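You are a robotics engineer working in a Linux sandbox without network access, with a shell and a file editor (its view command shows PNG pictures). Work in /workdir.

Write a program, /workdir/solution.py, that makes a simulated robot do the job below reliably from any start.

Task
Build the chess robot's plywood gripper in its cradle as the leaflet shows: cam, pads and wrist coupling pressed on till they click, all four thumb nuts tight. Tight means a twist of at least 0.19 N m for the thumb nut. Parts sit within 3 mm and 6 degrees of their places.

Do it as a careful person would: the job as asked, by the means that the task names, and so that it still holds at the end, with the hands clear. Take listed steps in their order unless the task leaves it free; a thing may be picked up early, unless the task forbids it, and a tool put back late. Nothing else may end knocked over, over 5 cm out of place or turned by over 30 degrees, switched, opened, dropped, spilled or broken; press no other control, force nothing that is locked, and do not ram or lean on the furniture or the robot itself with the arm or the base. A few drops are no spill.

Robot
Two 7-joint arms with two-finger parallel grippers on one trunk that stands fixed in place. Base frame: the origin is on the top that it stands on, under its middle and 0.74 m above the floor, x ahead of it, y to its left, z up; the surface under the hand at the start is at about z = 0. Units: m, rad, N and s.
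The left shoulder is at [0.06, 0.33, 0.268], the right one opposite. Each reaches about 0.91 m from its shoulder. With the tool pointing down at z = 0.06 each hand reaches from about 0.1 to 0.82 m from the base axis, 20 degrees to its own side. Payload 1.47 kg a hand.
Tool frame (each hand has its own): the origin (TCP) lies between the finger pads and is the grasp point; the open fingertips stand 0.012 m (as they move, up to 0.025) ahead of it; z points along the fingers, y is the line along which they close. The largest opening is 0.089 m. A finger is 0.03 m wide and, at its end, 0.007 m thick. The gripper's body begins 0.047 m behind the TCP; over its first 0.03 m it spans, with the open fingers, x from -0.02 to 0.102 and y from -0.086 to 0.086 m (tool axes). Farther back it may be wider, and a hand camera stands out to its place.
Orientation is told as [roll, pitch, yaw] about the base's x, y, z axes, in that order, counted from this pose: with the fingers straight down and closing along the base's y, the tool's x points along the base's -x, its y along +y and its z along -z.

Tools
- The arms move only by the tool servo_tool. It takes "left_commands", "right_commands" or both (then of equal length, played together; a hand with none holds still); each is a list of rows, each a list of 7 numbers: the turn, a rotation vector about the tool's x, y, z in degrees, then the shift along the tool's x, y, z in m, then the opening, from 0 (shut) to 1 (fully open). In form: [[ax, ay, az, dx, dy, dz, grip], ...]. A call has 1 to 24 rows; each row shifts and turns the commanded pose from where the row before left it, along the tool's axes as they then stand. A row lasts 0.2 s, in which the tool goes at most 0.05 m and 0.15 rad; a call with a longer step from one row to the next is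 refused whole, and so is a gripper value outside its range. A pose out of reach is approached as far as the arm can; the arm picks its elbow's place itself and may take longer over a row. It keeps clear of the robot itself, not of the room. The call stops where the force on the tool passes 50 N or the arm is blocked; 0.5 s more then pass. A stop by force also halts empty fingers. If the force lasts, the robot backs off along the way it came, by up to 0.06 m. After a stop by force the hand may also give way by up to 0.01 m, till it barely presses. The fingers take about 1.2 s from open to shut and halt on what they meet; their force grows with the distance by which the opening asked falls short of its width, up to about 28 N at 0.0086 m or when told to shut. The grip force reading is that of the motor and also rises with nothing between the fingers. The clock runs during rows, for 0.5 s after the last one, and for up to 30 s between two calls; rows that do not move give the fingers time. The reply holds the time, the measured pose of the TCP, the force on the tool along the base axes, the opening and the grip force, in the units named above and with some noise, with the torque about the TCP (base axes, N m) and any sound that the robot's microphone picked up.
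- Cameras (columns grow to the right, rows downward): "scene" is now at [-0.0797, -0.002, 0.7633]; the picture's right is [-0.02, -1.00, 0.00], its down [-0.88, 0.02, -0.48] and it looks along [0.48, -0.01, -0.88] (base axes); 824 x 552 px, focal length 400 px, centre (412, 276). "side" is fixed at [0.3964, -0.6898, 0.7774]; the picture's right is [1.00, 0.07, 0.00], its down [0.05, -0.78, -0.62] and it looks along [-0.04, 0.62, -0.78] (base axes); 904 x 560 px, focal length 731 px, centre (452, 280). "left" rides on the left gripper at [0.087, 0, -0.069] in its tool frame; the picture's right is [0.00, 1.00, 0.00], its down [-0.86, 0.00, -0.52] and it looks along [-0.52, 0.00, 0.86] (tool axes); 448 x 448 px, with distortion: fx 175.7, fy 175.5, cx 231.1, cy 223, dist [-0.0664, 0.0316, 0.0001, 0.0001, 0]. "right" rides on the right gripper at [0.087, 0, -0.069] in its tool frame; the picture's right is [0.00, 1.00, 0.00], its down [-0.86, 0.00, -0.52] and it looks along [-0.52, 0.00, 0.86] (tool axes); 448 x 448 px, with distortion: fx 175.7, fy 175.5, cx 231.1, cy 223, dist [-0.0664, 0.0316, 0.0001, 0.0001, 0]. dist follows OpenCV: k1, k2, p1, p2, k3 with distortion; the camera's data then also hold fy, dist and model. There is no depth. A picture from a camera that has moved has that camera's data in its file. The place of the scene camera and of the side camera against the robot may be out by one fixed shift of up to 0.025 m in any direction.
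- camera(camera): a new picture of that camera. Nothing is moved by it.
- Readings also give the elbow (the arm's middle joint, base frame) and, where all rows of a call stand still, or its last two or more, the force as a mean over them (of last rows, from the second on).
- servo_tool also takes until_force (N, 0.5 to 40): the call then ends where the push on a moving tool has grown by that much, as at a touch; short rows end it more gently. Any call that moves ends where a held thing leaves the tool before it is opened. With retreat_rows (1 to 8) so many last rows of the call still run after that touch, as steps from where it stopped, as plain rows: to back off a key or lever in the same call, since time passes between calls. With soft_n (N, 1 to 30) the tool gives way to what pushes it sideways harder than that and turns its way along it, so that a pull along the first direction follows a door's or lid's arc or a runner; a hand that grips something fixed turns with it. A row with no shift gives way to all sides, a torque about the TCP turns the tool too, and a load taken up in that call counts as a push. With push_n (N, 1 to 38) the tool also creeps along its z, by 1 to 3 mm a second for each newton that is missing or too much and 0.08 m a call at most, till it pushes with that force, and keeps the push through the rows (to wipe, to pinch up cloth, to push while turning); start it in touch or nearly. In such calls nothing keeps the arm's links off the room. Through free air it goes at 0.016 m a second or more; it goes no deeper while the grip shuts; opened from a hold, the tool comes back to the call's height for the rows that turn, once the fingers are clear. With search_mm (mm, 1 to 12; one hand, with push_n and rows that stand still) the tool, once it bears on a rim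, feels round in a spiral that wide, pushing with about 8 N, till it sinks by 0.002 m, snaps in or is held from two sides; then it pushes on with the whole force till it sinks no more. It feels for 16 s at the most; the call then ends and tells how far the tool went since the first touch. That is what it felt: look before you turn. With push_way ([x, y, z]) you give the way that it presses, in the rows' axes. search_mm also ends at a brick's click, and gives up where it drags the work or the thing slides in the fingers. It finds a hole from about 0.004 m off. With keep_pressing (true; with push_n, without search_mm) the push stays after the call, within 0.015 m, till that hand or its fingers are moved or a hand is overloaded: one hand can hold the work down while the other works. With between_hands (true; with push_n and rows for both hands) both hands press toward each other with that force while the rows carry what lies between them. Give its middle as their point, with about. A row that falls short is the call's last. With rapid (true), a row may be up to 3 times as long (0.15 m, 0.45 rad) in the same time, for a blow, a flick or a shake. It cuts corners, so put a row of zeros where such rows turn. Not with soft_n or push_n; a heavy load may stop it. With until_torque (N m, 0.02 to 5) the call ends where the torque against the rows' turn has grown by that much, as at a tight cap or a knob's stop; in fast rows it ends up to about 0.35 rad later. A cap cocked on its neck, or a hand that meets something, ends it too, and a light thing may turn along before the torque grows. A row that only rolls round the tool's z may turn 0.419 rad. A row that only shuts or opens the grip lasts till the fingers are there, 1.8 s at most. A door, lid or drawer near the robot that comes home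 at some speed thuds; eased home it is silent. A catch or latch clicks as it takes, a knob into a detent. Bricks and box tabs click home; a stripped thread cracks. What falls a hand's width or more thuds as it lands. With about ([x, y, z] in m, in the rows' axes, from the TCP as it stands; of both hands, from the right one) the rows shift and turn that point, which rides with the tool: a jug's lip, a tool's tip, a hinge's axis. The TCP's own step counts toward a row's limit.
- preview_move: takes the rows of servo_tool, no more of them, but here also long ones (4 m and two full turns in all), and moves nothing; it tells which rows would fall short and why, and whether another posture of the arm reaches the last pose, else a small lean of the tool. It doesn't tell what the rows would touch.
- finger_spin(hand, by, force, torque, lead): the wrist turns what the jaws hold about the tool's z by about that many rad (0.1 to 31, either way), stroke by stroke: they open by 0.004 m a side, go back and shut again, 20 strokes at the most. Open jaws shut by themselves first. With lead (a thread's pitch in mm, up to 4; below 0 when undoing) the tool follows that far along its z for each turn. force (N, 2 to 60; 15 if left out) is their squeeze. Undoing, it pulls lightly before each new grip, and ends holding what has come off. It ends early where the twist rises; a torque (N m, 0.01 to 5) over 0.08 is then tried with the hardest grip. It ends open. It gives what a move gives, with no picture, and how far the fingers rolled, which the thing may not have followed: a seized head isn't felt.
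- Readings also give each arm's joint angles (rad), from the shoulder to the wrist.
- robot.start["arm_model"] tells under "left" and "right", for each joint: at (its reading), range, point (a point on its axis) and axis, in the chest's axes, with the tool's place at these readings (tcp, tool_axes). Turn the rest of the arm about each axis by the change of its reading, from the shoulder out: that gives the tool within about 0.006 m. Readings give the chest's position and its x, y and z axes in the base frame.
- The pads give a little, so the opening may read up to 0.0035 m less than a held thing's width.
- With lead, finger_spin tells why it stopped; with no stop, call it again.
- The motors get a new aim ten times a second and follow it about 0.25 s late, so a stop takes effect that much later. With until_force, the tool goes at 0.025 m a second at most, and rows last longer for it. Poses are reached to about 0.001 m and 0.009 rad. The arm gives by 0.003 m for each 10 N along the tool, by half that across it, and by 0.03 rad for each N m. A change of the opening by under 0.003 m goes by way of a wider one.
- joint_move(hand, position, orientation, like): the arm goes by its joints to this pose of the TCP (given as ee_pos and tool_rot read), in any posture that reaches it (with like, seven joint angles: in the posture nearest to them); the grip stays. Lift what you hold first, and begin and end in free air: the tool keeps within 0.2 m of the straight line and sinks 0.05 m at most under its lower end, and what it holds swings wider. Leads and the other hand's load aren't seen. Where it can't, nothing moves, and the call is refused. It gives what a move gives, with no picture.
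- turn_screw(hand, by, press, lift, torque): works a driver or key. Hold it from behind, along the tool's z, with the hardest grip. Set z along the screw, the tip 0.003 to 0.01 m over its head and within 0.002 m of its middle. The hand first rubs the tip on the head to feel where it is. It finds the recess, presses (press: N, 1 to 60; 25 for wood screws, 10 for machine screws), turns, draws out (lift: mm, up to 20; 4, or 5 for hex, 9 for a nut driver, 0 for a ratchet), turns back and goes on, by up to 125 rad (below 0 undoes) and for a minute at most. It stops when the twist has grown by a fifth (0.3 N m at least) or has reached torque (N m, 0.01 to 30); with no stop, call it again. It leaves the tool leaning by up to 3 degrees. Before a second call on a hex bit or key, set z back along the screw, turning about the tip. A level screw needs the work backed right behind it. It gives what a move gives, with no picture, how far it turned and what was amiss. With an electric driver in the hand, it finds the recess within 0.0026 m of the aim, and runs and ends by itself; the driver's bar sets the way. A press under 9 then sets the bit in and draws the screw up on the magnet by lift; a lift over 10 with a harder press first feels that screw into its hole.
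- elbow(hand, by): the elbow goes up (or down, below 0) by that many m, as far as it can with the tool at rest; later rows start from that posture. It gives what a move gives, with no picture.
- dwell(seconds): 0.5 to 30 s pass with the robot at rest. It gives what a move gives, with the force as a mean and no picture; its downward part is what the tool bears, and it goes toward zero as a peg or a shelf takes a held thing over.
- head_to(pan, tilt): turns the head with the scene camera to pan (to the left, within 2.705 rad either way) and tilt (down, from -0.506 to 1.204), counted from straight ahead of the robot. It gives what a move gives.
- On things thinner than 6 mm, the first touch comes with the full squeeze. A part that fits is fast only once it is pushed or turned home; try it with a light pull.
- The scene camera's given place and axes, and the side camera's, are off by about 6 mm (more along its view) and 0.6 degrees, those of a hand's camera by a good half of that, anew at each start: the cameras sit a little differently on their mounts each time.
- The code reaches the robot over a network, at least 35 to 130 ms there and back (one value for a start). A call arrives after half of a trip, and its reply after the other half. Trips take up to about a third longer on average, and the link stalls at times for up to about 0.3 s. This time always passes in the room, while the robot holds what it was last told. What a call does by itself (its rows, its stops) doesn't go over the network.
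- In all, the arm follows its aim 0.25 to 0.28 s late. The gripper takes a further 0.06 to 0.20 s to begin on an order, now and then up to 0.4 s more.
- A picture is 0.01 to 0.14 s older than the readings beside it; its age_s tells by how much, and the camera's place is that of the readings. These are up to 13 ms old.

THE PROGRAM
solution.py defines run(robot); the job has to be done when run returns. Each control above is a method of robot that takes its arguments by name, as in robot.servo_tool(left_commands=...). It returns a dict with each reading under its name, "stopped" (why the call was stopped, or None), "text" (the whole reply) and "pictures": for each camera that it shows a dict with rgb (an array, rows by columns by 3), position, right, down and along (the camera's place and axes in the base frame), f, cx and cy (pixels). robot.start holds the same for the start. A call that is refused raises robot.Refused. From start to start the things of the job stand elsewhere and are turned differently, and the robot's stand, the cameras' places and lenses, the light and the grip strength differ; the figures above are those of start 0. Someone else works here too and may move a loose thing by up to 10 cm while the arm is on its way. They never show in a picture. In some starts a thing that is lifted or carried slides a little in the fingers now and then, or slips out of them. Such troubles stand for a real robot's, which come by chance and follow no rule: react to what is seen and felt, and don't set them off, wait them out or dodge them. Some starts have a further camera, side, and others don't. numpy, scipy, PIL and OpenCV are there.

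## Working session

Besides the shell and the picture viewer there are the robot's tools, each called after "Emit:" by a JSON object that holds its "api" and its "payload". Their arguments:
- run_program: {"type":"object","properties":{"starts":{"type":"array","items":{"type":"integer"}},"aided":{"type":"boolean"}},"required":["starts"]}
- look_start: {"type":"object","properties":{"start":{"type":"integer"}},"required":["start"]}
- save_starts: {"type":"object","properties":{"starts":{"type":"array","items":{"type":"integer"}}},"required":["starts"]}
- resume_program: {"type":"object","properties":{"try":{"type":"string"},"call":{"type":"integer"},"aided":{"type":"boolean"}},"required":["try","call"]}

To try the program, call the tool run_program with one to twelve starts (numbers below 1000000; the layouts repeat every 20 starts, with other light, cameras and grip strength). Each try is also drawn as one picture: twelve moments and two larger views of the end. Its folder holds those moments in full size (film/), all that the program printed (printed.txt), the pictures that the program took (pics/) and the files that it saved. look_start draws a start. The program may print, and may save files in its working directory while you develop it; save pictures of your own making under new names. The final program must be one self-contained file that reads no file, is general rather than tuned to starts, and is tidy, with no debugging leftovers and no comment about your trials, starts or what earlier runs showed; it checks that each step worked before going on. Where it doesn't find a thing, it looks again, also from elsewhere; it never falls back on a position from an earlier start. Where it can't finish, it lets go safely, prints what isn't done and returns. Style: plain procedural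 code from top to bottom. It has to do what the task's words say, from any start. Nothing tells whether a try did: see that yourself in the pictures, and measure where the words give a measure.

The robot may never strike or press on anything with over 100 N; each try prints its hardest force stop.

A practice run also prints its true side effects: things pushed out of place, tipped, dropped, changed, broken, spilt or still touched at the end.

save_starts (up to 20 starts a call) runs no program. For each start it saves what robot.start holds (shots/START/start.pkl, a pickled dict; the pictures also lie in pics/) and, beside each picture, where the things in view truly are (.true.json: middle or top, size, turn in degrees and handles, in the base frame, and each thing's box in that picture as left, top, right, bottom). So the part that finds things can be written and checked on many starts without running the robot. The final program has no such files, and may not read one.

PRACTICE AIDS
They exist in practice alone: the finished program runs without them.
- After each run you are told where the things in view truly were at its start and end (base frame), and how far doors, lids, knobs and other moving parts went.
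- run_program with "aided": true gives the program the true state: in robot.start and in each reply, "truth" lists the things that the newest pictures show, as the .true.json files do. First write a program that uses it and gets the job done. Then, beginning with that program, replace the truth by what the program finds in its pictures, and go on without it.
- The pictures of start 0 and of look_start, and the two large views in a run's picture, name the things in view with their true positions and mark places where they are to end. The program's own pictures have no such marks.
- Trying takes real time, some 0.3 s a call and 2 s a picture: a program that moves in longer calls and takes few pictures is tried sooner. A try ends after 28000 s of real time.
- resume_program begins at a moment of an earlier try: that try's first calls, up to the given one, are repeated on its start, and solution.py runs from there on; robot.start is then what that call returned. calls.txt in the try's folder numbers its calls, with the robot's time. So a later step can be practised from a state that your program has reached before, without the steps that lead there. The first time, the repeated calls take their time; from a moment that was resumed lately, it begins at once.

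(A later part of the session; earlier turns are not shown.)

```bash
cd /workdir/runs/027_start0; cut -c1-230 log.txt | grep -v "found" | head -150
```

```text
 175.3   47 ==== step 1 servo calls 149
 175.3   48 fit servo right part [177.7 180.9   0.    0.   -0.   84.6] tool [ 177.   172.9   36.  -121.2  133.1    0. ] seat tool [444.2 -23.3  58.   -0.3 180.   -0. ] 0.016
 225.5   48 refit servo [ 0.2  0.5 -0.   0.   0.  -0.2] 0.53 0.62 37
 230.2   48 closed 0.0199 0.02 [ 0.9  1.1 -1.1 -0.1  0.2 -0.1]
 230.2   48 refit servo [ 0.3  1.  -0.  -0.   0.   0.8] 0.28 0.41 38
 230.2   48 in tool [ 1.3 -0.2 -1.1 -0.1 -0.2  0.7]
 242.5   48 refit servo [-0.3 -0.2  0.4 -1.   1.5 -1.3] 0.55 0.57 39
 244.1   48 touched [ 1.6  0.2  7.2 -0.1 -0.1 -0.2] ["stopped in row 2 (right hand): the force on the tool changed by as much as was asked; the commanded pose now lies on the row's line, as far along as the tool got"]
 248.3   48   ! ['the right tool went since the first touch: [-0.0033, -0.0006, -0.0058]', 'stopped in row 3 (right hand): it sank and bears again, or is held from two sides']
 248.3   48 push 9 {'search_mm': 3} ['the right tool went since the first touch: [-0.0033, -0.0006, -0.0058]', 'stopped in row 3 (right hand): it sank and bears again, or is held from two sides']
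 248.3   48 searched [-1.3  0.2  1.2 -0.2 -0.   0.4]
 250.4   48 refit servo [-0.1  0.3 -0.8 -0.7 -0.4 -0.1] 0.49 0.77 40
 250.4   48 truth [('servo motor', [450.0, -23.0, 40.0], -90.0, 0)] seat [452.2 -23.3  22.   -0.   -0.    0.2]
 250.4   48 ==== step 2 cam calls 177
 250.4   49 fit cam right part [ 390.6  254.4   14.     0.    -0.  -169.8] tool [390.6 254.4  40.7 -16.1 179.3  -0. ] seat tool [442.2 -23.3  74.7  -0.3 180.   -0. ] 0.016
 259.4   49 refit cam [ 0.7 -0.1  0.   0.   0.  -0.6] 0.67 0.82 41
 264.1   49 closed 0.0281 0.028 [-0.4  0.1 -2.1  0.1  0.   0.1]
 264.1   49 refit cam [ 0.  -0.4  0.  -0.   0.  -0.1] 0.48 0.56 42
 264.1   49 in tool [ 0.5 -0.4 -2.1 -0.1 -0.  -0. ]
 272.7   49 refit cam [-0.3 -0.  -0.5 -0.4  0.1 -0.1] 0.7 0.72 43
 274.2   49 touched [-0.3 -0.4  9.   0.1 -0.1  0.1] ["stopped in row 2 (right hand): the force on the tool changed by as much as was asked; the commanded pose now lies on the row's line, as far along as the tool got"]
 291.4   49 push 9 {'search_mm': 3} ['the right tool went since the first touch: [0.001, -0.0016, -0.0002]']
 291.4   49 searched [-1.8  0.4  8.7 -0.5  0.   0.4]
 292.4   49 refit cam [-0.6 -0.  -0.8 -0.1 -2.   0.3] 0.5 0.71 44
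 293.8   49 touched [-0.   1.8  8.8  0.1  0.3 -0.3] ["stopped in row 2 (right hand): the force on the tool changed by as much as was asked; the commanded pose now lies on the row's line, as far along as the tool got"]
 311.0   49 push 9 {'search_mm': 3} ['the right tool went since the first touch: [-0.0006, -0.0018, 0.0002]']
 311.0   49 searched [ 0.6  3.1  9.  -0.   0.5 -0.8]
 311.9   49 refit cam [-0.6  0.  -0.9  0.1 -2.2  0.2] 0.48 0.68 45
 313.3   49 touched [ 2.7  4.2  8.8  0.4 -0.4  0.6] ["stopped in row 2 (right hand): the force on the tool changed by as much as was asked; the commanded pose now lies on the row's line, as far along as the tool got"]
 330.3   49 push 9 {'search_mm': 3} ['the right tool went since the first touch: [0.0008, -0.0012, -0.0006]']
 330.3   49 searched [ 1.2  3.2  8.7 -0.1 -0.2 -0.2]
 331.2   49 refit cam [-0.5 -0.1 -0.4 -0.2 -1.3  0.3] 0.51 0.69 46
 332.6   50 touched [ 0.8  3.7  9.2  0.6 -0.   1. ] ["stopped in row 2 (right hand): the force on the tool changed by as much as was asked; the commanded pose now lies on the row's line, as far along as the tool got"]
 349.8   50 push 9 {'search_mm': 3} ['the right tool went since the first touch: [-0.0004, -0.0012, -0.0002]']
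 349.8   50 searched [1.2 3.4 8.9 0.2 0.2 0.3]
 350.7   50 PRINT Trying again, as the cam does not go on.
 359.7   50 set down [-1.7 -0.8 -0.3 -0.1 -0.2 -0.1] ["stopped in row 2 (right hand): the force on the tool changed by as much as was asked; the commanded pose now lies on the row's line, as far along as the tool got"]
 393.6   51 look round cam right [ 0.4114 -0.3044  0.0205] [47, 48, 49, 50, 51]
 393.6   53 fit cam right part [ 411.7 -302.9   13.1   -0.4   -0.4   53.4] tool [ 411.4 -302.8   39.8  -80.6  160.5   -0.6] seat tool [442.2 -23.3  74.7  -0.3 180.   -0. ] 0.016
 405.4   53 refit cam [-0.4  0.3  0.   0.  -0.   0.4] 0.7 0.79 52
 410.1   53 closed 0.0282 0.028 [-1.4 -1.   0.1  0.1  0.2 -0.2]
 410.1   53 refit cam [ 0.6 -1.3 -0.  -0.   0.  -0.6] 0.27 0.68 53
 410.1   53 in tool [-0.7 -0.2  0.1  0.1 -0.2 -0.8]
 420.5   54 refit cam [-0.1  0.1 -0.2  0.5 -0.6 -0.1] 0.71 0.76 54
 422.2   54 touched [ 1.  -0.6  7.9 -0.1 -0.1  0.1] ["stopped in row 2 (right hand): the force on the tool changed by as much as was asked; the commanded pose now lies on the row's line, as far along as the tool got"]
 425.0   54   ! ['the right tool went since the first touch: [-0.0013, -0.0006, -0.0072]', 'heard: snap', 'stopped in row 3 (right hand): it sank and bears again, or is held from two sides']
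 425.0   54 push 9 {'search_mm': 3} ['the right tool went since the first touch: [-0.0013, -0.0006, -0.0072]', 'heard: snap', 'stopped in row 3 (right hand): it sank and bears again, or is held from two sides']
 425.0   54 searched [ 0.1 -0.9  0.7 -0.1 -0.2  0.1]
 427.5   54 refit cam [-0.  -0.4  0.6  0.4 -0.3  0.3] 0.55 0.73 55
 427.5   54 truth [('oval cam', [441.0, -24.0, 56.0], 90.0, 0)] seat [442.2 -23.3  48.   -0.   -0.    0.2]
 427.5   54 ==== step 3 bush calls 254
 427.5   55 fit bush right part [325.8 248.3  14.   -0.   -0.    0.2] tool [325.8 248.3  55.   -0.3 180.   -0. ] seat tool [402.1   0.5  63.   23.2 178.5  -0. ] 0.016
 434.5   55 refit bush [-0.8 -0.1 -0.  -0.  -0.  -0.3] 0.6 0.8 56
 439.2   55 closed 0.0197 0.02 [-0.6  0.3 -1.6  0.1  0.1  0. ]
 439.2   55 refit bush [ 0.1  0.7  0.   0.   0.  -0. ] 0.43 0.55 57
 439.2   55 in tool [-0.4  0.5 -1.6  0.1 -0.1  0. ]
 445.1   55 refit bush [ 0.1 -0.3 -0.2 -0.7  1.1 -0. ] 0.48 0.53 58
 446.8   55 touched [ 1.  -1.6 47.9 -0.1  0.1  0. ] ["stopped in row 2 (right hand): the force on the tool changed by as much as was asked; the commanded pose now lies on the row's line, as far along as the tool got"]
 452.0   55   ! ['the right tool went since the first touch: [-0.0015, 0.0005, -0.047]', 'stopped in row 3 (right hand): it sank and bears again, or is held from two sides']
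 452.0   55 push 9 {'search_mm': 3} ['the right tool went since the first touch: [-0.0015, 0.0005, -0.047]', 'stopped in row 3 (right hand): it sank and bears again, or is held from two sides']
 452.0   55 searched [-0.3 -0.8  0.8  0.3 -0.2  0.1]
 454.6   55 refit bush [-0.  -0.2  0.1  0.3  0.1 -0. ] 0.47 0.49 59
 454.6   55 truth [('pivot bush', [401.0, 0.0, 42.0], 109.0, 0), ('pivot bush', [455.0, 165.0, 33.0], -146.0, 0)] seat [402.1   0.5  22.   -0.   -0.    0.2]
 454.6   55 ==== step 4 bush calls 271
 454.6   56 fit bush right part [456.4 166.2  12.8   1.8   0.7 -94.5] tool [455.9 165.1  53.7   7.  179.2   2.5] seat tool [402.2 -47.5  63.  -23.8 178.4  -0. ] 0.016
 461.2   56 refit bush [ 0.1 -0.3  0.  -0.   0.   0. ] 0.73 0.75 60
 465.7   56 closed 0.0197 0.02 [ 0.5  1.8 -0.3  0.2 -0.1 -0. ]
 465.7   56 refit bush [-0.   0.1 -0.  -0.   0.   0.2] 0.3 0.31 61
 465.7   56 in tool [ 1.6  0.5 -0.3 -0.1  0.2  0.2]
 471.7   56 refit bush [-2.3 -0.2  0.8  0.2  3.4  0. ] 0.36 0.44 62
 473.4   56 touched [-0.2 -0.  46.6 -0.   0.  -0.2] ["stopped in row 2 (right hand): the force on the tool changed by as much as was asked; the commanded pose now lies on the row's line, as far along as the tool got"]
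 479.4   56   ! ['the right tool went since the first touch: [-0.001, -0.0032, -0.047]', 'stopped in row 3 (right hand): it sank and bears again, or is held from two sides']
 479.4   56 push 9 {'search_mm': 3} ['the right tool went since the first touch: [-0.001, -0.0032, -0.047]', 'stopped in row 3 (right hand): it sank and bears again, or is held from two sides']
 479.4   56 searched [ 2.6 -1.1 -0.7  0.1  0.2 -0.2]
 481.5   56 refit bush [ 0.2 -0.  -0.6  0.2  0.3 -0. ] 0.44 0.5 63
 481.5   56 truth [('pivot bush', [401.0, 0.0, 42.0], 109.0, 0), ('pivot bush', [401.0, -48.0, 42.0], -132.0, 0)] seat [402.2 -47.5  22.   -0.   -0.    0.2]
 481.5   56 ==== step 5 left finger calls 289
 481.5   57 fit left finger right part [ 280.1  117.4   13.9   -0.    -0.  -110. ] tool [280.1 117.4  40.3 161.8  78.9  -0. ] seat tool [402.1   0.5  74.4  27.9 177.8  -0. ] 0.016
 490.3   57 refit left finger [ 0.2 -0.1 -0.  -0.  -0.  -0.2] 0.79 0.82 64
 495.1   57 closed 0.0334 0.034 [ 0.1 -0.5 -1.4  0.   0.  -0.1]
 495.1   57 refit left finger [ 0.3  0.4 -0.  -0.  -0.  -0. ] 0.57 0.81 65
 495.1   57 in tool [ 0.6  0.8 -1.4 -0.  -0.  -0.1]
 503.2   57 refit left finger [-0.  -0.3 -0.5 -0.5  0.2 -0.1] 0.8 0.84 66
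 505.1   57 touched [ 1.5  0.1 13.3 -0.   0.1 -0.1] ["stopped in row 2 (right hand): the force on the tool changed by as much as was asked; the commanded pose now lies on the row's line, as far along as the tool got"]
 512.6   57   ! ['the right tool went since the first touch: [-0.0028, -0.0008, -0.0129]', 'stopped in row 3 (right hand): it sank and bears again, or is held from two sides']
 512.6   57 push 9 {'search_mm': 3} ['the right tool went since the first touch: [-0.0028, -0.0008, -0.0129]', 'stopped in row 3 (right hand): it sank and bears again, or is held from two sides']
 512.6   57 searched [-0.4  0.   0.3  0.1 -1.  -0.2]
 514.9   58 refit left finger [-0.5 -0.1  0.   0.  -0.  -2. ] 0.34 0.76 67
 514.9   58 truth [('plywood finger', [376.0, 2.0, 61.0], -92.0, 0), ('plywood finger', [243.0, 318.0, 26.0], -174.0, 0)] seat [402.1   0.5  48.   -0.   -0.    0.2]
 514.9   58 ==== step 6 right finger calls 307
 514.9   58 fit right finger right part [247.8 293.   14.   -0.    0.  -84.1] tool [ 247.8  293.    40.4 -120.6 -133.7    0. ] seat tool [402.2 -47.5  74.4  -0.3 180.   -0. ] 0.016
 522.0   58 refit right finger [-0.5 -0.1 -0.  -0.   0.  -0.4] 0.72 0.86 68
 526.7   58 closed 0.0338 0.034 [ 0.9  0.   0.3  0.  -0.2  0. ]
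 526.7   58 refit right finger [ 0.2  1.2 -0.1  0.  -0.   0.8] 0.39 0.74 69
 526.7   58 in tool [1.  1.1 0.2 0.  0.2 0.8]
 535.0   58 refit right finger [-0.  -0.1 -0.7 -0.2  0.1  0. ] 0.76 0.86 70
 537.0   58 touched [-0.2  0.2 12.6 -0.1 -0.   0.2] ["stopped in row 2 (right hand): the force on the tool changed by as much as was asked; the commanded pose now lies on the row's line, as far along as the tool got"]
 544.9   58   ! ['the right tool went since the first touch: [-0.0014, 0.0022, -0.0003]', 'stopped in row 3 (right hand): it sank and bears again, or is held from two sides']
 544.9   58 push 9 {'search_mm': 3} ['the right tool went since the first touch: [-0.0014, 0.0022, -0.0003]', 'stopped in row 3 (right hand): it sank and bears again, or is held from two sides']
 544.9   58 searched [-1.1  1.4  0.8 -0.6 -0.1 -0.4]
 547.0   58 refit right finger [-0.6  0.5 -0.9 -0.6 -0.4 -1.2] 0.33 0.73 71
 547.0   58 truth [('plywood finger', [376.0, 4.0, 61.0], -94.0, 0), ('plywood finger', [375.0, -48.0, 61.0], -91.0, 0)] seat [402.2 -47.5  48.   -0.   -0.    0.2]
 547.0   58 ==== step 7 collar calls 326
 547.0   60 fit collar right part [254.3 -46.   14.   -0.   -0.    0.2] tool [254.3 -46.   41.   -0.3 180.   -0. ] seat tool [402.1   0.5  87.5  -0.3 180.   -0. ] 0.016
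 553.6   60 refit collar [-0.9  0.5 -0.  -0.  -0.   0. ] 0.41 0.61 72
 558.3   60 closed 0.02 0.02 [ 1.2  0.2 -0.8 -0.   0.   0.1]
 558.3   60 refit collar [-0.8  0.8 -0.  -0.   0.  -0. ] 0.17 0.29 73
 558.3   60 in tool [ 0.4  0.6 -0.8 -0.  -0.   0. ]
 565.5   60 refit collar [ 0.6  0.  -0.6  0.1  0.4  0. ] 0.43 0.46 74
 567.1   60 touched [ 0.1 -0.1  9.   0.  -0.  -0. ] ["stopped in row 2 (right hand): the force on the tool changed by as much as was asked; the commanded pose now lies on the row's line, as far along as the tool got"]
 571.7   60   ! ['the right tool went since the first touch: [-0.0033, 0.0006, -0.0083]', 'stopped in row 3 (right hand): it sank and bears again, or is held from two sides']
 571.7   60 push 9 {'search_mm': 3} ['the right tool went since the first touch: [-0.0033, 0.0006, -0.0083]', 'stopped in row 3 (right hand): it sank and bears again, or is held from two sides']
 571.7   60 searched [-1.9  1.   0.9 -0.4 -0.5 -0. ]
 574.3   60 refit collar [-0.   0.4 -1.1 -0.2  0.   0. ] 0.46 0.59 75
 574.3   60 truth [('collar', [400.0, 1.0, 66.0], -85.0, 0), ('collar', [379.0, 325.0, 19.0], 1.0, 0)] seat [402.1   0.5  60.5  -0.   -0.    0.2]
 574.3   60 ==== step 8 collar calls 344
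 574.3   66 fit collar left part [379.8 325.5  14.   -0.   -0.    0.2] tool [379.8 325.5  41.   23.2 178.5  -0. ] seat tool [402.2 -47.5  87.5  -0.3 180.   -0. ] 0.016
 598.5   66 refit collar [-0.5  0.1 -0.   0.  -0.   0. ] 0.56 0.65 76
 604.0   66 closed 0.0192 0.02 [-0.8 -0.4 -0.3 -0.1  0.2 -0.1]
 604.0   66 refit collar [-0.4  0.4 -0.  -0.   0.  -0. ] 0.18 0.23 77
 604.0   66 in tool [-1.   0.9 -0.3 -0.2 -0.2 -0.1]
 615.2   66 refit collar [ 0.4  0.5 -0.3 -0.2  0.4 -0. ] 0.38 0.41 78
 616.7   66 touched [ 2.4  0.4  9.5  0.  -0.   0. ] ["stopped in row 2 (left hand): the force on the tool changed by as much as was asked; the commanded pose now lies on the row's line, as far along as the tool got"]
 626.3   66   ! ['the left tool went since the first touch: [-0.0044, 0.0002, -0.0081]', 'stopped in row 3 (left hand): it sank and bears again, or is held from two sides']
 626.3   66 push 9 {'search_mm': 3} ['the left tool went since the first touch: [-0.0044, 0.0002, -0.0081]', 'stopped in row 3 (left hand): it sank and bears again, or is held from two sides']
 626.3   66 searched [-1.2  1.1  1.5 -0.9 -0.2  0.2]
 628.6   66 refit collar [-0.   0.1 -1.1 -0.1 -0.   0. ] 0.5 0.59 79
 628.6   66 truth [('collar', [400.0, 1.0, 66.0], -85.0, 0), ('collar', [400.0, -47.0, 66.0], 22.0, 0)] seat [402.2 -47.5  60.5  -0.   -0.    0.2]
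 628.6   66 ==== step 9 pad calls 369
 628.6   68 fit pad left part [ 321.7 -116.7   13.1   -0.    -0.     0.2] tool [ 321.7 -116.7   41.1   -0.3  180.    -0. ] seat tool [304.1   0.2  88.   46.3 173.9  -0. ] 0.016
 634.9   68 refit pad [ 0.1  0.3  0.  -0.  -0.   0. ] 0.76 0.81 80
 639.6   68 closed 0.0182 0.018000000000000002 [-0.3 -0.5 -1.2 -0.1 -0.   0.1]
 639.6   68 refit pad [ 0.7  0.   0.  -0.  -0.   0. ] 0.27 0.34 81
 639.6   68 in tool [ 0.4  0.5 -1.2 -0.1  0.   0.1]
 645.6   68 refit pad [ 0.2  0.4 -0.1 -0.4  0.3 -0. ] 0.41 0.49 82
 645.6   68 refit left finger [-0.  -0.  -0.  -0.  -0.  -0.2] 0.23 0.23 82
 647.2   68 touched [-0.2  0.3 10.8 -0.2  0.1  0. ] ["stopped in row 2 (left hand): the force on the tool changed by as much as was asked; the commanded pose now lies on the row's line, as far along as the tool got"]
 664.3   68 push 9 {'search_mm': 3} ['the left tool went since the first touch: [0.0006, 0.0003, -0.0006]']
 664.3   68 searched [ 0.5  0.4 10.1 -0.1  0.1  1.9]
 665.3   68 refit pad [ 0.3  0.3 -0.1 -0.3  1.1  0. ] 0.44 0.59 83
 665.3   68 refit left finger [-0.  -0.  -0.   0.  -0.   0.7] 0.2 0.28 83
 666.7   68 touched [-0.7  1.6 10.2 -0.1  0.  -0.7] ["stopped in row 2 (left hand): the force on the tool changed by as much as was asked; the commanded pose now lies on the row's line, as far along as the tool got"]
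 683.7   68 push 9 {'search_mm': 3} ['the left tool went since the first touch: [0.004, -0.0002, -0.0005]']
 683.7   68 searched [ 3.5  3.2  9.7  0.2 -0.3 -1.1]
 684.6   68 refit pad [ 0.2  0.4  0.1 -0.5  1.2  0. ] 0.4 0.56 84
 684.6   68 refit left finger [-0.   0.  -0.  -0.  -0.  -0.9] 0.17 0.21 84
 686.2   68 touched [ 0.3  1.7 10.5 -0.1 -0.  -0.5] ["stopped in row 2 (left hand): the force on the tool changed by as much as was asked; the commanded pose now lies on the row's line, as far along as the tool got"]
 703.4   68 push 9 {'search_mm': 3} ['the left tool went since the first touch: [0.0014, -0.0015, -0.0002]']
 703.4   68 searched [ 2.9  0.6  9.8 -0.1 -0.3  0.3]
 704.3   68 refit pad [ 0.3  0.2 -0.  -0.8  0.4 -0. ] 0.43 0.47 85
```

View /workdir/runs/027_start0/film.png

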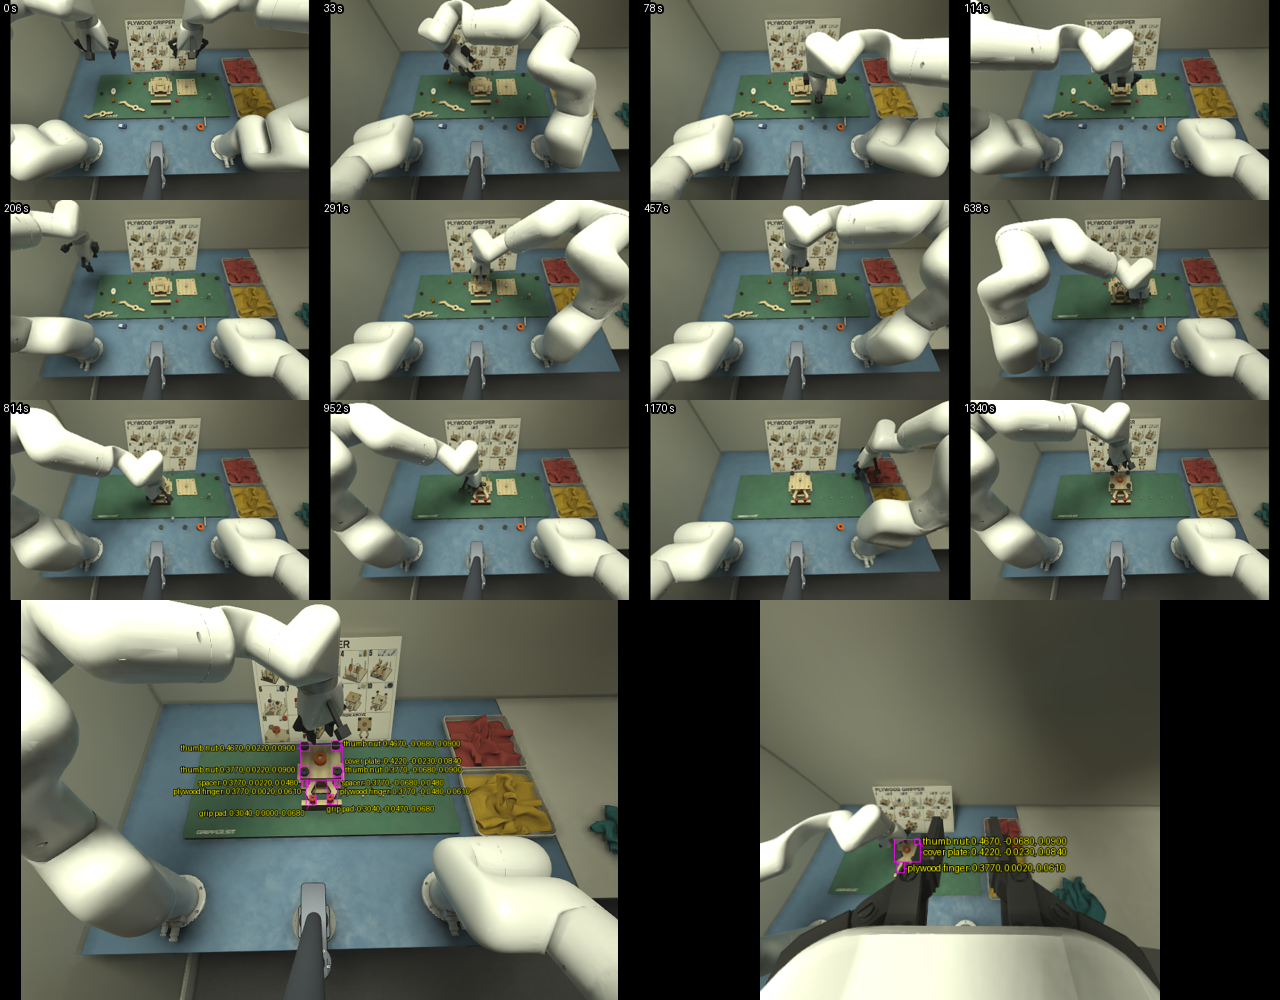

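```bash
cd /workdir/dev; cat > lg.sh <<'EOF'
#!/bin/bash
# lg.sh dir from_time to_time
awk -v a=${2:-0} -v b=${3:-99999} '$1>=a && $1<=b' /workdir/runs/$1/log.txt | grep -v " found \| push " | sed -e 's/\["stopped in row . (.* hand): the force on the tool changed by as much.*$/[touch]/' -e "s/'the .* tool went since the first touch: /went /" -e "s/'stopped in row . (.* hand): it sank and bears again, or is held from two sides'/sank/" -e 's/  */ /g' -e 's/\[ /[/g' -e 's/-0\. /0 /g' -e 's/ 0\. / 0 /g' | cut -c1-${4:-170}
EOF
chmod +x lg.sh; ./lg.sh 027_start0 705 | grep -v "closed\|in tool\| fit "
```

```text
 706.0 68 touched [-1.2 -0.3 9.9 0.1 0.1 -0.4] [touch]
 723.1 68 searched [-2.9 -1. 9.5 0 -0.4 -0.4]
 724.1 68 PRINT Trying again, as the pad does not go on.
 732.8 69 set down [-2. -0.8 1.3 -0.1 -0.2 0.1] [touch]
 762.2 70 look round pad left [0.373 0.178 0.02 ] [86, 87, 88, 89, 90]
 783.5 80 refit pad [-0.4 0.2 0 0 0 0 ] 0.75 0.84 91
 788.2 80 refit pad [1.1 0.4 0 0. 0 0.2] 0.17 0.36 92
 794.7 80 refit pad [0.2 -0.4 -0.3 0 0.5 0 ] 0.4 0.44 93
 794.7 80 refit left finger [0 0 0. 0 0 -1.5] 0.27 0.32 93
 796.5 80 touched [0.5 -0.4 10.3 0 -0.2 -0.2] [touch]
 813.7 80 searched [0.6 -1. 10.1 0 0.3 0.7]
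 814.7 80 refit pad [0. -0.8 -0.1 0.2 0.5 0 ] 0.48 0.59 94
 814.7 80 refit left finger [0. 0.1 0 0 0 -3. ] 0.22 0.53 94
 816.2 80 touched [-0.2 -0.6 9.8 0.2 -0.3 -0.7] [touch]
 818.4 80 ! [went [0.0001, -0.0006, -0.0007]', 'heard: snap', sank]
 818.4 80 searched [0.2 -0.4 -0.4 -0.2 -0.4 -0.6]
 822.9 81 refit pad [-0.1 -0.4 -1.7 0.3 -0.2 0 ] 0.43 0.74 95
 822.9 81 truth [('grip pad', [448.0, 72.0, 21.0], -114.0, 0), ('grip pad', [303.0, -1.0, 68.0], -113.0, 0)] seat [304.1 0.2 60. 0 0 0.2]
 822.9 81 ==== step 10 pad calls 449
 832.7 82 refit pad [0.5 0.9 0 0 0. 0 ] 0.55 0.78 96
 837.4 82 refit pad [2.1 0.7 0 0 0. 0 ] 0.1 0.22 97
 846.4 82 PRINT LIKE MISSED left [0.999 -0.0368 0 2.1672 0.0009 1.0083 -2.6653] [0.735 -0.038 0.262 2.166 0.01 1.009 -2.672]
 847.9 82 refit pad [0.9 -0.5 -0.2 0.6 0.4 0 ] 0.3 0.47 98
 847.9 82 refit right finger [0. 0 0. 0 0 -1.] 0.19 0.33 98
 849.6 82 touched [0.6 -1.5 12.1 -0.1 -0.1 0.2] [touch]
 857.6 82 ! [went [-0.0047, 0.0008, -0.0107]', 'heard: snap', sank]
 857.6 82 searched [-1.2 2.7 1.3 -0.5 -0.4 0.2]
 861.1 82 refit pad [0.1 -0.1 1.7 0 0.1 0 ] 0.39 0.57 99
 861.1 82 truth [('grip pad', [304.0, -49.0, 68.0], -53.0, 0), ('grip pad', [303.0, -1.0, 68.0], -113.0, 0)] seat [304.2 -47.8 60. 0 0 0.2]
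 861.1 82 ==== step 11 spacer calls 468
 867.8 83 refit spacer [-1. 0.9 0 0 0 0 ] 0.39 0.71 100
 872.5 83 refit spacer [0.3 1.2 0 0 0 0.1] 0.23 0.6 101
 880.3 83 refit spacer [0.4 -0.3 -0.2 -0.6 -0.3 0 ] 0.74 0.79 102
 881.9 83 touched [0.6 -0.1 71. -0.1 0.1 0.2] [touch]
 893.9 83 ! [went [-0.0024, 0.0014, -0.0004]', sank]
 893.9 83 searched [-0.9 0.1 0.8 0.3 -1.6 0.1]
 896.2 84 refit spacer [-0.1 0 -1.6 -0.2 -0.5 0 ] 0.34 0.5 103
 896.2 84 truth [('spacer', [516.0, -103.0, 39.0], 42.0, 0), ('spacer', [196.0, -260.0, 6.0], -96.0, 90), ('spacer', [334.0, -295.0, 39.0], 91.0, 0), ('spacer', [465.0, 2
 896.2 84 ==== step 12 spacer calls 487
 905.0 85 refit spacer [-0.3 0.3 0 0. 0 0.1] 0.67 0.75 104
 909.9 85 refit spacer [-0.2 0.2 0 0. 0 0 ] 0.42 0.49 105
 917.3 85 refit spacer [0.4 -0.1 -0.6 -0.5 0.3 0 ] 0.66 0.69 106
 921.6 85 touched [-0.8 -0.5 1. 0.1 -0.1 0 ] [touch]
 924.0 85 refit spacer [0 -0.2 -0.4 0.2 0 0 ] 0.56 0.64 107
 924.0 85 truth [('spacer', [516.0, -103.0, 39.0], 42.0, 0), ('spacer', [196.0, -260.0, 6.0], -96.0, 90), ('spacer', [466.0, -68.0, 48.0], -149.0, 0), ('spacer', [465.0, 
 924.0 85 ==== step 13 spacer calls 505
 931.9 86 refit spacer [-0.1 0.5 0 0 0 -0.1] 0.65 0.74 108
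 936.6 86 refit spacer [-0.1 0.5 0 0 0 -0.2] 0.44 0.54 109
 942.4 86 refit spacer [0.2 -0.7 -0.2 -1.2 -0.2 -0.1] 0.64 0.73 110
 943.9 86 touched [0.5 0.2 70.5 -0.1 -0.1 -0.1] [touch]
 950.6 86 ! [went [-0.0008, 0.0011, -0.0402]', sank]
 950.6 86 searched [-0.3 -0.2 0.9 -0.1 -0.7 0.1]
 952.9 86 refit spacer [-0.1 0 -0.1 0.2 0 0 ] 0.51 0.52 111
 952.9 86 truth [('spacer', [376.0, 21.0, 48.0], 11.0, 0), ('spacer', [196.0, -260.0, 6.0], -96.0, 90), ('spacer', [467.0, -68.0, 48.0], -150.0, 0), ('spacer', [466.0, 21
 952.9 86 ==== step 14 spacer calls 523
 974.5 87 look round spacer left [0.196 -0.2596 0.02 ] [112, 113, 114, 115]
1002.2 90 set down [0.9 0 0.2 0.1 0.1 0.1] [touch]
1031.8 91 look round spacer left [0.3712 0.1761 0.03 ] [117, 118, 119, 120, 121]
1048.0 97 refit spacer [-1. -0.2 0 0 0 -0.1] 0.56 0.75 122
1052.7 97 refit spacer [0.2 -0.4 0 0. 0 0.1] 0.51 0.6 123
1059.8 97 refit spacer [-0.3 0.8 0.1 1.2 0 0 ] 0.61 0.74 124
1061.3 97 touched [1.4 -0.7 71.3 -0.1 -0.2 0.1] [touch]
1071.7 97 ! [went [-0.0025, 0.0016, -0.0713]', sank]
1071.7 97 searched [0.6 1.2 -0.4 -0.1 -0.7 -0.1]
1074.3 97 refit spacer [0 0.2 -0.1 -0.7 -0.2 0 ] 0.45 0.71 125
1074.3 97 truth [('spacer', [376.0, 22.0, 48.0], 11.0, 0), ('spacer', [376.0, -68.0, 48.0], 97.0, 180), ('spacer', [466.0, -68.0, 48.0], -150.0, 0), ('spacer', [466.0, 22
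1074.3 97 ==== step 15 cover calls 597
1080.9 98 refit cover [0.3 -0.3 0 0 0 0.3] 0.68 0.73 126
1085.6 98 refit cover [1.1 0.3 0 0. 0 0.1] 0.37 0.78 127
1091.3 98 refit cover [-0.1 0 0.1 0 0 -0.1] 0.76 0.77 128
1093.5 98 touched [-0.3 -0.3 7.3 -0.2 0 0.1] [touch]
1096.8 98 ! [went [-0.001, 0.0015, -0.0062]', sank]
1096.8 98 searched [1.2 0.9 1.1 0 0.1 0.1]
1099.2 98 refit cover [0.9 0.4 0.7 0.3 -0.1 -0.4] 0.53 0.72 129
1099.2 98 truth [('cover plate', [421.0, -23.0, 84.0], 180.0, 0)] seat [422.2 -23.4 71. 0 0 0.2]
1099.2 98 ==== step 16 nut calls 615
1106.2 99 refit nut [-0.6 0.5 0 0 0 0. ] 0.44 0.54 130
1110.7 99 refit nut [-0.4 -0.6 0 0 0 0 ] 0.25 0.28 131
1116.8 99 refit nut [0.5 0.6 -0.2 0.4 0.6 0 ] 0.4 0.55 132
1118.3 99 touched [-0.2 -0.2 9.1 0.1 0 0.2] [touch]
1121.1 99 ! [went [-0.0012, 0.0011, -0.0087]', sank]
1121.1 99 searched [-1.5 0.3 0.1 0.1 -0.1 0.1]
1121.1 99 tighten skipped
1123.6 99 refit nut [0.3 0.2 4.3 -0.2 0.3 0 ] 0.28 0.67 133
1123.6 99 truth [('thumb nut', [474.0, -379.0, 21.0], -131.0, 0)] seat [467. 21.7 77. 0 0 0.2]
1123.6 99 ==== step 17 nut calls 633
1129.8 100 refit nut [-1.1 0.5 0 0 0 0. ] 0.29 0.52 134
1134.6 100 refit nut [-0.5 1.1 0 0 0 0 ] 0.2 0.31 135
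1141.8 100 refit nut [0.6 0.2 -0.7 0.1 1. 0 ] 0.48 0.54 136
1143.4 100 touched [1. 1.1 9.2 -0.2 0 0.1] [touch]
1148.1 100 ! [went [-0.0032, 0.0011, -0.0094]', sank]
1148.1 100 searched [-1.4 0.7 -0.3 -0.2 -0.1 -0.2]
1148.1 100 tighten skipped
1150.9 100 refit nut [0.2 0.2 4.4 -0.2 0.3 0 ] 0.22 0.68 137
1150.9 100 truth [('thumb nut', [474.0, -379.0, 21.0], -131.0, 0)] seat [467.3 -68.3 77. 0 0 0.2]
1150.9 100 ==== step 18 nut calls 651
1170.1 103 refit nut [0. -0.1 0 0 0 0 ] 0.8 0.8 138
1174.8 103 refit nut [-0.2 -0.5 0 0 0 0.1] 0.34 0.38 139
1185.2 103 refit nut [0.5 0.3 -0.6 -0.3 0.6 0 ] 0.53 0.59 140
1186.8 103 touched [0.7 0.2 8.7 0 -0.2 0 ] [touch]
1191.7 103 ! [went [-0.0029, -0.0001, -0.0093]', sank]
1191.7 103 searched [-1.7 -0.5 -0.3 0.2 -0.3 0 ]
1191.7 103 tighten skipped
1194.5 103 refit nut [0.1 0.1 3.9 -0.1 0 0 ] 0.23 0.79 141
1194.5 103 truth [('thumb nut', [375.0, 22.0, 90.0], -161.0, 0)] seat [377. 21.4 77. 0 0 0.2]
1194.5 103 ==== step 19 nut calls 676
1202.8 104 refit nut [0.1 0.3 0 0 0 0 ] 0.7 0.73 142
1207.5 104 refit nut [0.7 -0.3 0 0 0 0 ] 0.39 0.63 143
1213.2 104 refit nut [0.4 -0.1 -0.5 0.1 0.6 0 ] 0.56 0.58 144
1214.8 104 touched [0.8 0.5 8.8 0 0 0 ] [touch]
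1219.7 104 ! [went [-0.0029, -0.001, -0.0094]', sank]
1219.7 104 searched [-1.2 0.3 -0.5 0.5 -0.7 0 ]
1219.7 104 tighten skipped
1222.2 104 refit nut [0.1 -0.3 3.7 0.2 0 0 ] 0.25 0.79 145
1222.2 104 truth [('thumb nut', [376.0, 21.0, 90.0], -161.0, 0)] seat [377.3 -68.6 77. 0 0 0.2]
1222.2 104 ==== step 20 coupling calls 694
1248.3 112 refit coupling [1.3 0.4 0 0 0 -0.3] 0.36 0.75 146
1264.2 113 set down [0.8 1.5 -0.2 0 0 0.2] [touch]
1294.0 113 look round coupling left [0.3703 0.1753 0.0234] [147, 148, 149, 150, 151]
1306.0 115 refit coupling [-0.3 0.3 0 0. 0 0 ] 0.75 0.82 152
1310.7 115 refit coupling [-0.1 1.6 0 0 0 -0.1] 0.27 0.74 153
1318.0 115 refit coupling [-0.5 0.3 0.5 0.8 0.1 0 ] 0.73 0.77 154
1319.8 115 touched [-0.3 0.3 10.3 -0.2 -0.2 -0.3] [touch]
1335.9 115 ! [went [0.0013, 0.0021, -0.0049]', 'heard: snap', sank]
1335.9 115 searched [2. 0.2 0.9 -0.3 0.2 0 ]
1338.0 115 refit coupling [0.4 0.4 2.8 -0.5 0.2 0 ] 0.24 0.76 155
1338.0 115 truth [] seat [422.2 -23.4 77. 0 0 0.2]
1340.2 115 END
```

```bash
cd /workdir/dev; ./lg.sh 027_start27 0 1250 150| grep -v "in tool\| fit \|closed" | awk '/==== step 5/{p=1} p'
```

```text
 696.8 135 ==== step 5 left finger calls 467
 704.4 136 refit left finger [0.3 -0.2 0 0. 0 -0.1] 0.77 0.81 97
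 709.1 136 refit left finger [0. 0.1 0 0. 0 0.3] 0.73 0.82 98
 710.5 136 PRINT Trying again, as the left finger has slipped out.
 711.5 136 ! ['stopped in row 1 (left hand): the held thing left the tool']
 739.9 137 look round left finger left [0.4058 0.1834 0.03 ] [99, 100, 101, 102, 103]
 748.0 139 refit left finger [-0.4 0.1 0 0 0 0 ] 0.76 0.83 104
 752.8 139 refit left finger [-0.1 -0.7 0 0 0 -0.3] 0.58 0.81 105
 764.5 139 refit left finger [0. -0.1 -0.1 -0.6 0 0 ] 0.8 0.82 106
 766.5 139 touched [1. 0 11.3 0.1 -0.1 0 ] [touch]
 775.4 139 ! [went [-0.0028, 0.0005, -0.001]', sank]
 775.4 139 searched [-1.6 0.3 -0.1 -0.4 -1.3 0.3]
 777.9 140 refit left finger [-0.5 0.2 -1.1 -0.1 -0.9 -1.2] 0.33 0.65 107
 777.9 140 truth [('plywood finger', [375.0, 3.0, 61.0], -91.0, 0), ('plywood finger', [386.0, 100.0, 26.0], -90.0, 0)] seat [400.4 -0.7 48. 0 0 0.1]
 777.9 140 ==== step 6 right finger calls 516
 783.5 140 refit right finger [-0.2 0 0 0 0 -0.1] 0.92 0.93 108
 788.3 140 refit right finger [-0.6 -2.1 0 0 0 -1.2] 0.26 0.86 109
 795.5 140 refit right finger [0. 0 -0.2 0.2 0 0 ] 0.82 0.82 110
 797.4 140 touched [-1.4 -1. 13.8 0.2 0.1 0.2] [touch]
 803.3 140 ! [went [0.0009, 0.0034, -0.0128]', sank]
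 803.3 140 searched [0.4 1. 1.1 -0.3 0 0.2]
 805.4 140 refit right finger [0 0.5 1. -0.5 0 -0.8] 0.41 0.78 111
 805.4 140 truth [('plywood finger', [377.0, 4.0, 61.0], -94.0, 0), ('plywood finger', [376.0, -48.0, 61.0], -91.0, 0)] seat [400.4 -48.7 48. 0 0 0.1]
 805.4 140 ==== step 7 collar calls 534
 817.9 142 refit collar [-0.4 -0.2 0 0 0. 0 ] 0.74 0.79 112
 822.4 142 refit collar [-0.4 -2.1 0 0 0. 0 ] 0.16 0.39 113
 833.2 142 refit collar [0.1 -0.6 -0.4 0.2 0 0 ] 0.46 0.55 114
 834.8 142 touched [0.6 -1.5 9.8 0.1 0 0 ] [touch]
 839.6 142 ! [went [-0.0013, 0.003, -0.0084]', sank]
 839.6 142 searched [0.2 1.6 1.2 -0.5 0.4 0 ]
 841.8 142 refit collar [0.2 0.6 1. -0.3 0.2 0 ] 0.44 0.67 115
 841.8 142 truth [('collar', [469.0, 324.0, 19.0], -109.0, 0), ('collar', [401.0, 1.0, 66.0], 56.0, 0)] seat [400.4 -0.7 60.5 0 0 0.1]
 841.8 142 ==== step 8 collar calls 552
 853.5 143 refit collar [-0.3 -0.4 0 0 0 0 ] 0.66 0.73 116
 858.2 143 refit collar [-1.2 -1.7 0 0 0. 0 ] 0.13 0.31 117
 869.3 143 refit collar [0.3 -0.1 -0.5 0.2 0.2 0 ] 0.47 0.48 118
 870.9 143 touched [0.1 0 9.5 0 0 0 ] [touch]
 873.8 143 ! [went [-0.0009, 0.001, -0.008]', sank]
 873.8 143 searched [-0.3 0.7 1.4 0.1 -0.2 0 ]
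 876.1 143 refit collar [0.2 0.4 1.1 -0.2 0.2 0 ] 0.5 0.71 119
 876.1 143 truth [('collar', [401.0, -47.0, 66.0], -95.0, 0), ('collar', [401.0, 1.0, 66.0], 56.0, 0)] seat [400.4 -48.7 60.5 0 0 0.1]
 876.1 143 ==== step 9 pad calls 570
 899.5 146 refit pad [0.4 1.1 0 0 0 -0.1] 0.45 0.8 120
 903.2 146 PRINT Trying again, as the fingers met something beside the pad.
 930.7 147 look round pad right [0.1894 0.2306 0.02 ] [121, 122, 123, 124]
 938.5 149 refit pad [-0.2 0.6 0 0 0 0.2] 0.7 0.81 125
 943.2 149 refit pad [-0.7 -0.6 0 0. 0 0. ] 0.24 0.34 126
 950.2 149 refit pad [0.1 -0.3 -0.1 0.5 0.2 0 ] 0.5 0.56 127
 950.2 149 refit left finger [0. 0 0 0. 0 0.7] 0.28 0.33 127
 951.9 149 touched [-0.4 -0.7 11.5 -0.1 0.1 0 ] [touch]
 969.0 149 searched [0.1 -0.5 9.5 -0.1 -0.5 -1.1]
 970.0 149 refit pad [0.1 -0.4 -0.1 0.3 0.3 0 ] 0.61 0.71 128
 970.0 149 refit left finger [0 0 0 0 0 -1.9] 0.24 0.32 128
 971.6 149 touched [-2. 3.2 9.8 0.2 0.2 1. ] [touch]
 987.6 149 ! [went [-0.0019, -0.0023, -0.0079]', sank]
 987.6 149 searched [-3.8 3.5 1.8 0.1 -0.2 1.5]
 988.8 149 pressed [-2.6 4.1 1.3 0.1 -0.7 1.5]
 990.0 149 pressed [-2.2 4.1 1.2 0.1 -0.9 1.5]
 991.1 149 pressed [-1.5 3.9 1. 0.1 -1.1 1.5]
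 992.3 150 refit pad [0. -0.4 -0.1 0.3 0.2 0 ] 0.56 0.63 129
 992.3 150 refit left finger [0. 0 0 0. 0 0.5] 0.39 0.4 129
 993.7 150 touched [-1.1 4. 8.1 0.1 -0.3 1.4] [touch]
 996.4 150 ! [went [-0.0019, -0.0017, -0.0062]', sank]
 996.4 150 searched [-2.5 5. 1.7 0 -0.8 1.3]
 997.5 150 pressed [-1. 5.4 1.6 0 -1.3 1.3]
 998.7 150 pressed [-0.1 5.7 1.3 0.1 -1.5 1.3]
 999.8 150 pressed [0.8 5.9 1.3 0.1 -1.8 1.3]
1001.0 150 refit pad [0.1 -0.5 -0.2 0.3 0.2 0 ] 0.54 0.6 130
1001.0 150 refit left finger [0. 0 0 0. 0 0.] 0.33 0.32 130
1002.7 150 touched [-3. -0.6 1.3 -0.1 0.7 0.2] [touch]
1003.9 150 pressed [-0.5 -1.4 -0.6 -0.1 0.1 0.3]
1005.0 150 pressed [-0.1 -2. -1.5 0 0 0.3]
1006.1 150 pressed [-0.1 -2. -1.5 0 0.1 0.2]
1007.3 150 PRINT Trying again, as the pad does not go on.
1018.1 151 set down [-1.1 0.2 2. 0.1 -0.1 0.1] [touch]
1061.3 152 look round pad left [0.2709 -0.2061 0.02 ] [131, 132, 133, 134, 135]
1075.4 156 refit pad [0.1 -0.1 0 0 0 0 ] 0.85 0.86 136
1080.1 156 refit pad [-1.8 0.4 0 0. 0 0 ] 0.13 0.39 137
1086.5 156 refit pad [0. 0.3 0 -0.2 0 0. ] 0.54 0.57 138
1086.5 156 refit left finger [0 0 0 0 0 0.7] 0.3 0.33 138
1088.1 156 touched [-0.5 0.4 11. -0.1 -0.1 0.2] [touch]
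1105.3 156 searched [-1.1 2.6 10.7 -0.2 0.7 -1. ]
1106.2 156 refit pad [0 0.2 0 -0.5 0.3 0 ] 0.51 0.55 139
1106.2 156 refit left finger [0 0 0 0 0 -2.4] 0.22 0.59 139
1107.8 156 touched [2.7 2.2 10.4 0.3 -0.1 0.5] [touch]
1124.9 156 searched [4.1 1.2 10.2 0.1 0 -0.4]
1125.9 156 refit pad [0 0.2 0 -0.3 0.1 0 ] 0.49 0.51 140
1125.9 156 refit left finger [0 0 0 0 0 -2.] 0.27 0.77 140
1127.4 156 touched [2.5 0.7 10.2 -0.1 -0.8 0.5] [touch]
1133.8 156 ! [went [0.0032, -0.001, -0.0105]', sank]
1133.8 156 searched [-1.2 -1.8 -0.6 -0.7 -0.5 0.8]
1135.0 156 pressed [-1.9 -1.8 -0.7 -1. -0.3 1. ]
1136.1 156 pressed [-2. -1.8 -0.7 -1. -0.3 1. ]
1137.3 156 pressed [-2. -1.8 -0.7 -1.1 -0.2 1. ]
1138.4 156 refit pad [0.1 0.2 0.1 -0.3 0.4 0 ] 0.57 0.59 141
1138.4 156 refit left finger [0 0 0 0 0 -0.3] 0.45 0.49 141
1140.2 156 touched [-0.4 -0.3 -0.1 0.3 0 -0.3] [touch]
1141.3 156 pressed [-0.6 -0.3 -0.3 -0.1 0.1 -0.3]
1142.5 156 pressed [-0.8 -0.2 -0.3 0.1 0.1 -0.1]
1143.7 156 pressed [-1.3 -0.1 -0.2 0 0.2 0 ]
1144.8 156 PRINT Trying again, as the pad does not go on.
1156.3 156 set down [1.4 -0.9 -21.2 0.1 0 0.3] [touch]
1189.6 157 look round pad left [0.3698 0.1767 0.03 ] [142, 143, 144, 145, 146]
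1202.6 164 refit pad [-0.5 0.3 0 0 0 -0.1] 0.68 0.8 147
1207.8 164 refit pad [0.2 -1.5 0 0. 0 0 ] 0.19 0.37 148
1215.8 164 ! ['heard: thud', 'stopped (left hand): the held thing left the tool']
1215.8 164 PRINT Trying again, as the left arm was stopped on its way: stopped (left hand): the held thing left the tool; the commanded pose is now th
1235.8 166 look round pad left [0.3101 0.0235 0.03 ] [149, 150, 151, 152]
1248.5 167 refit pad [-0.5 0.1 0 0 0 0.2] 0.78 0.85 153
```

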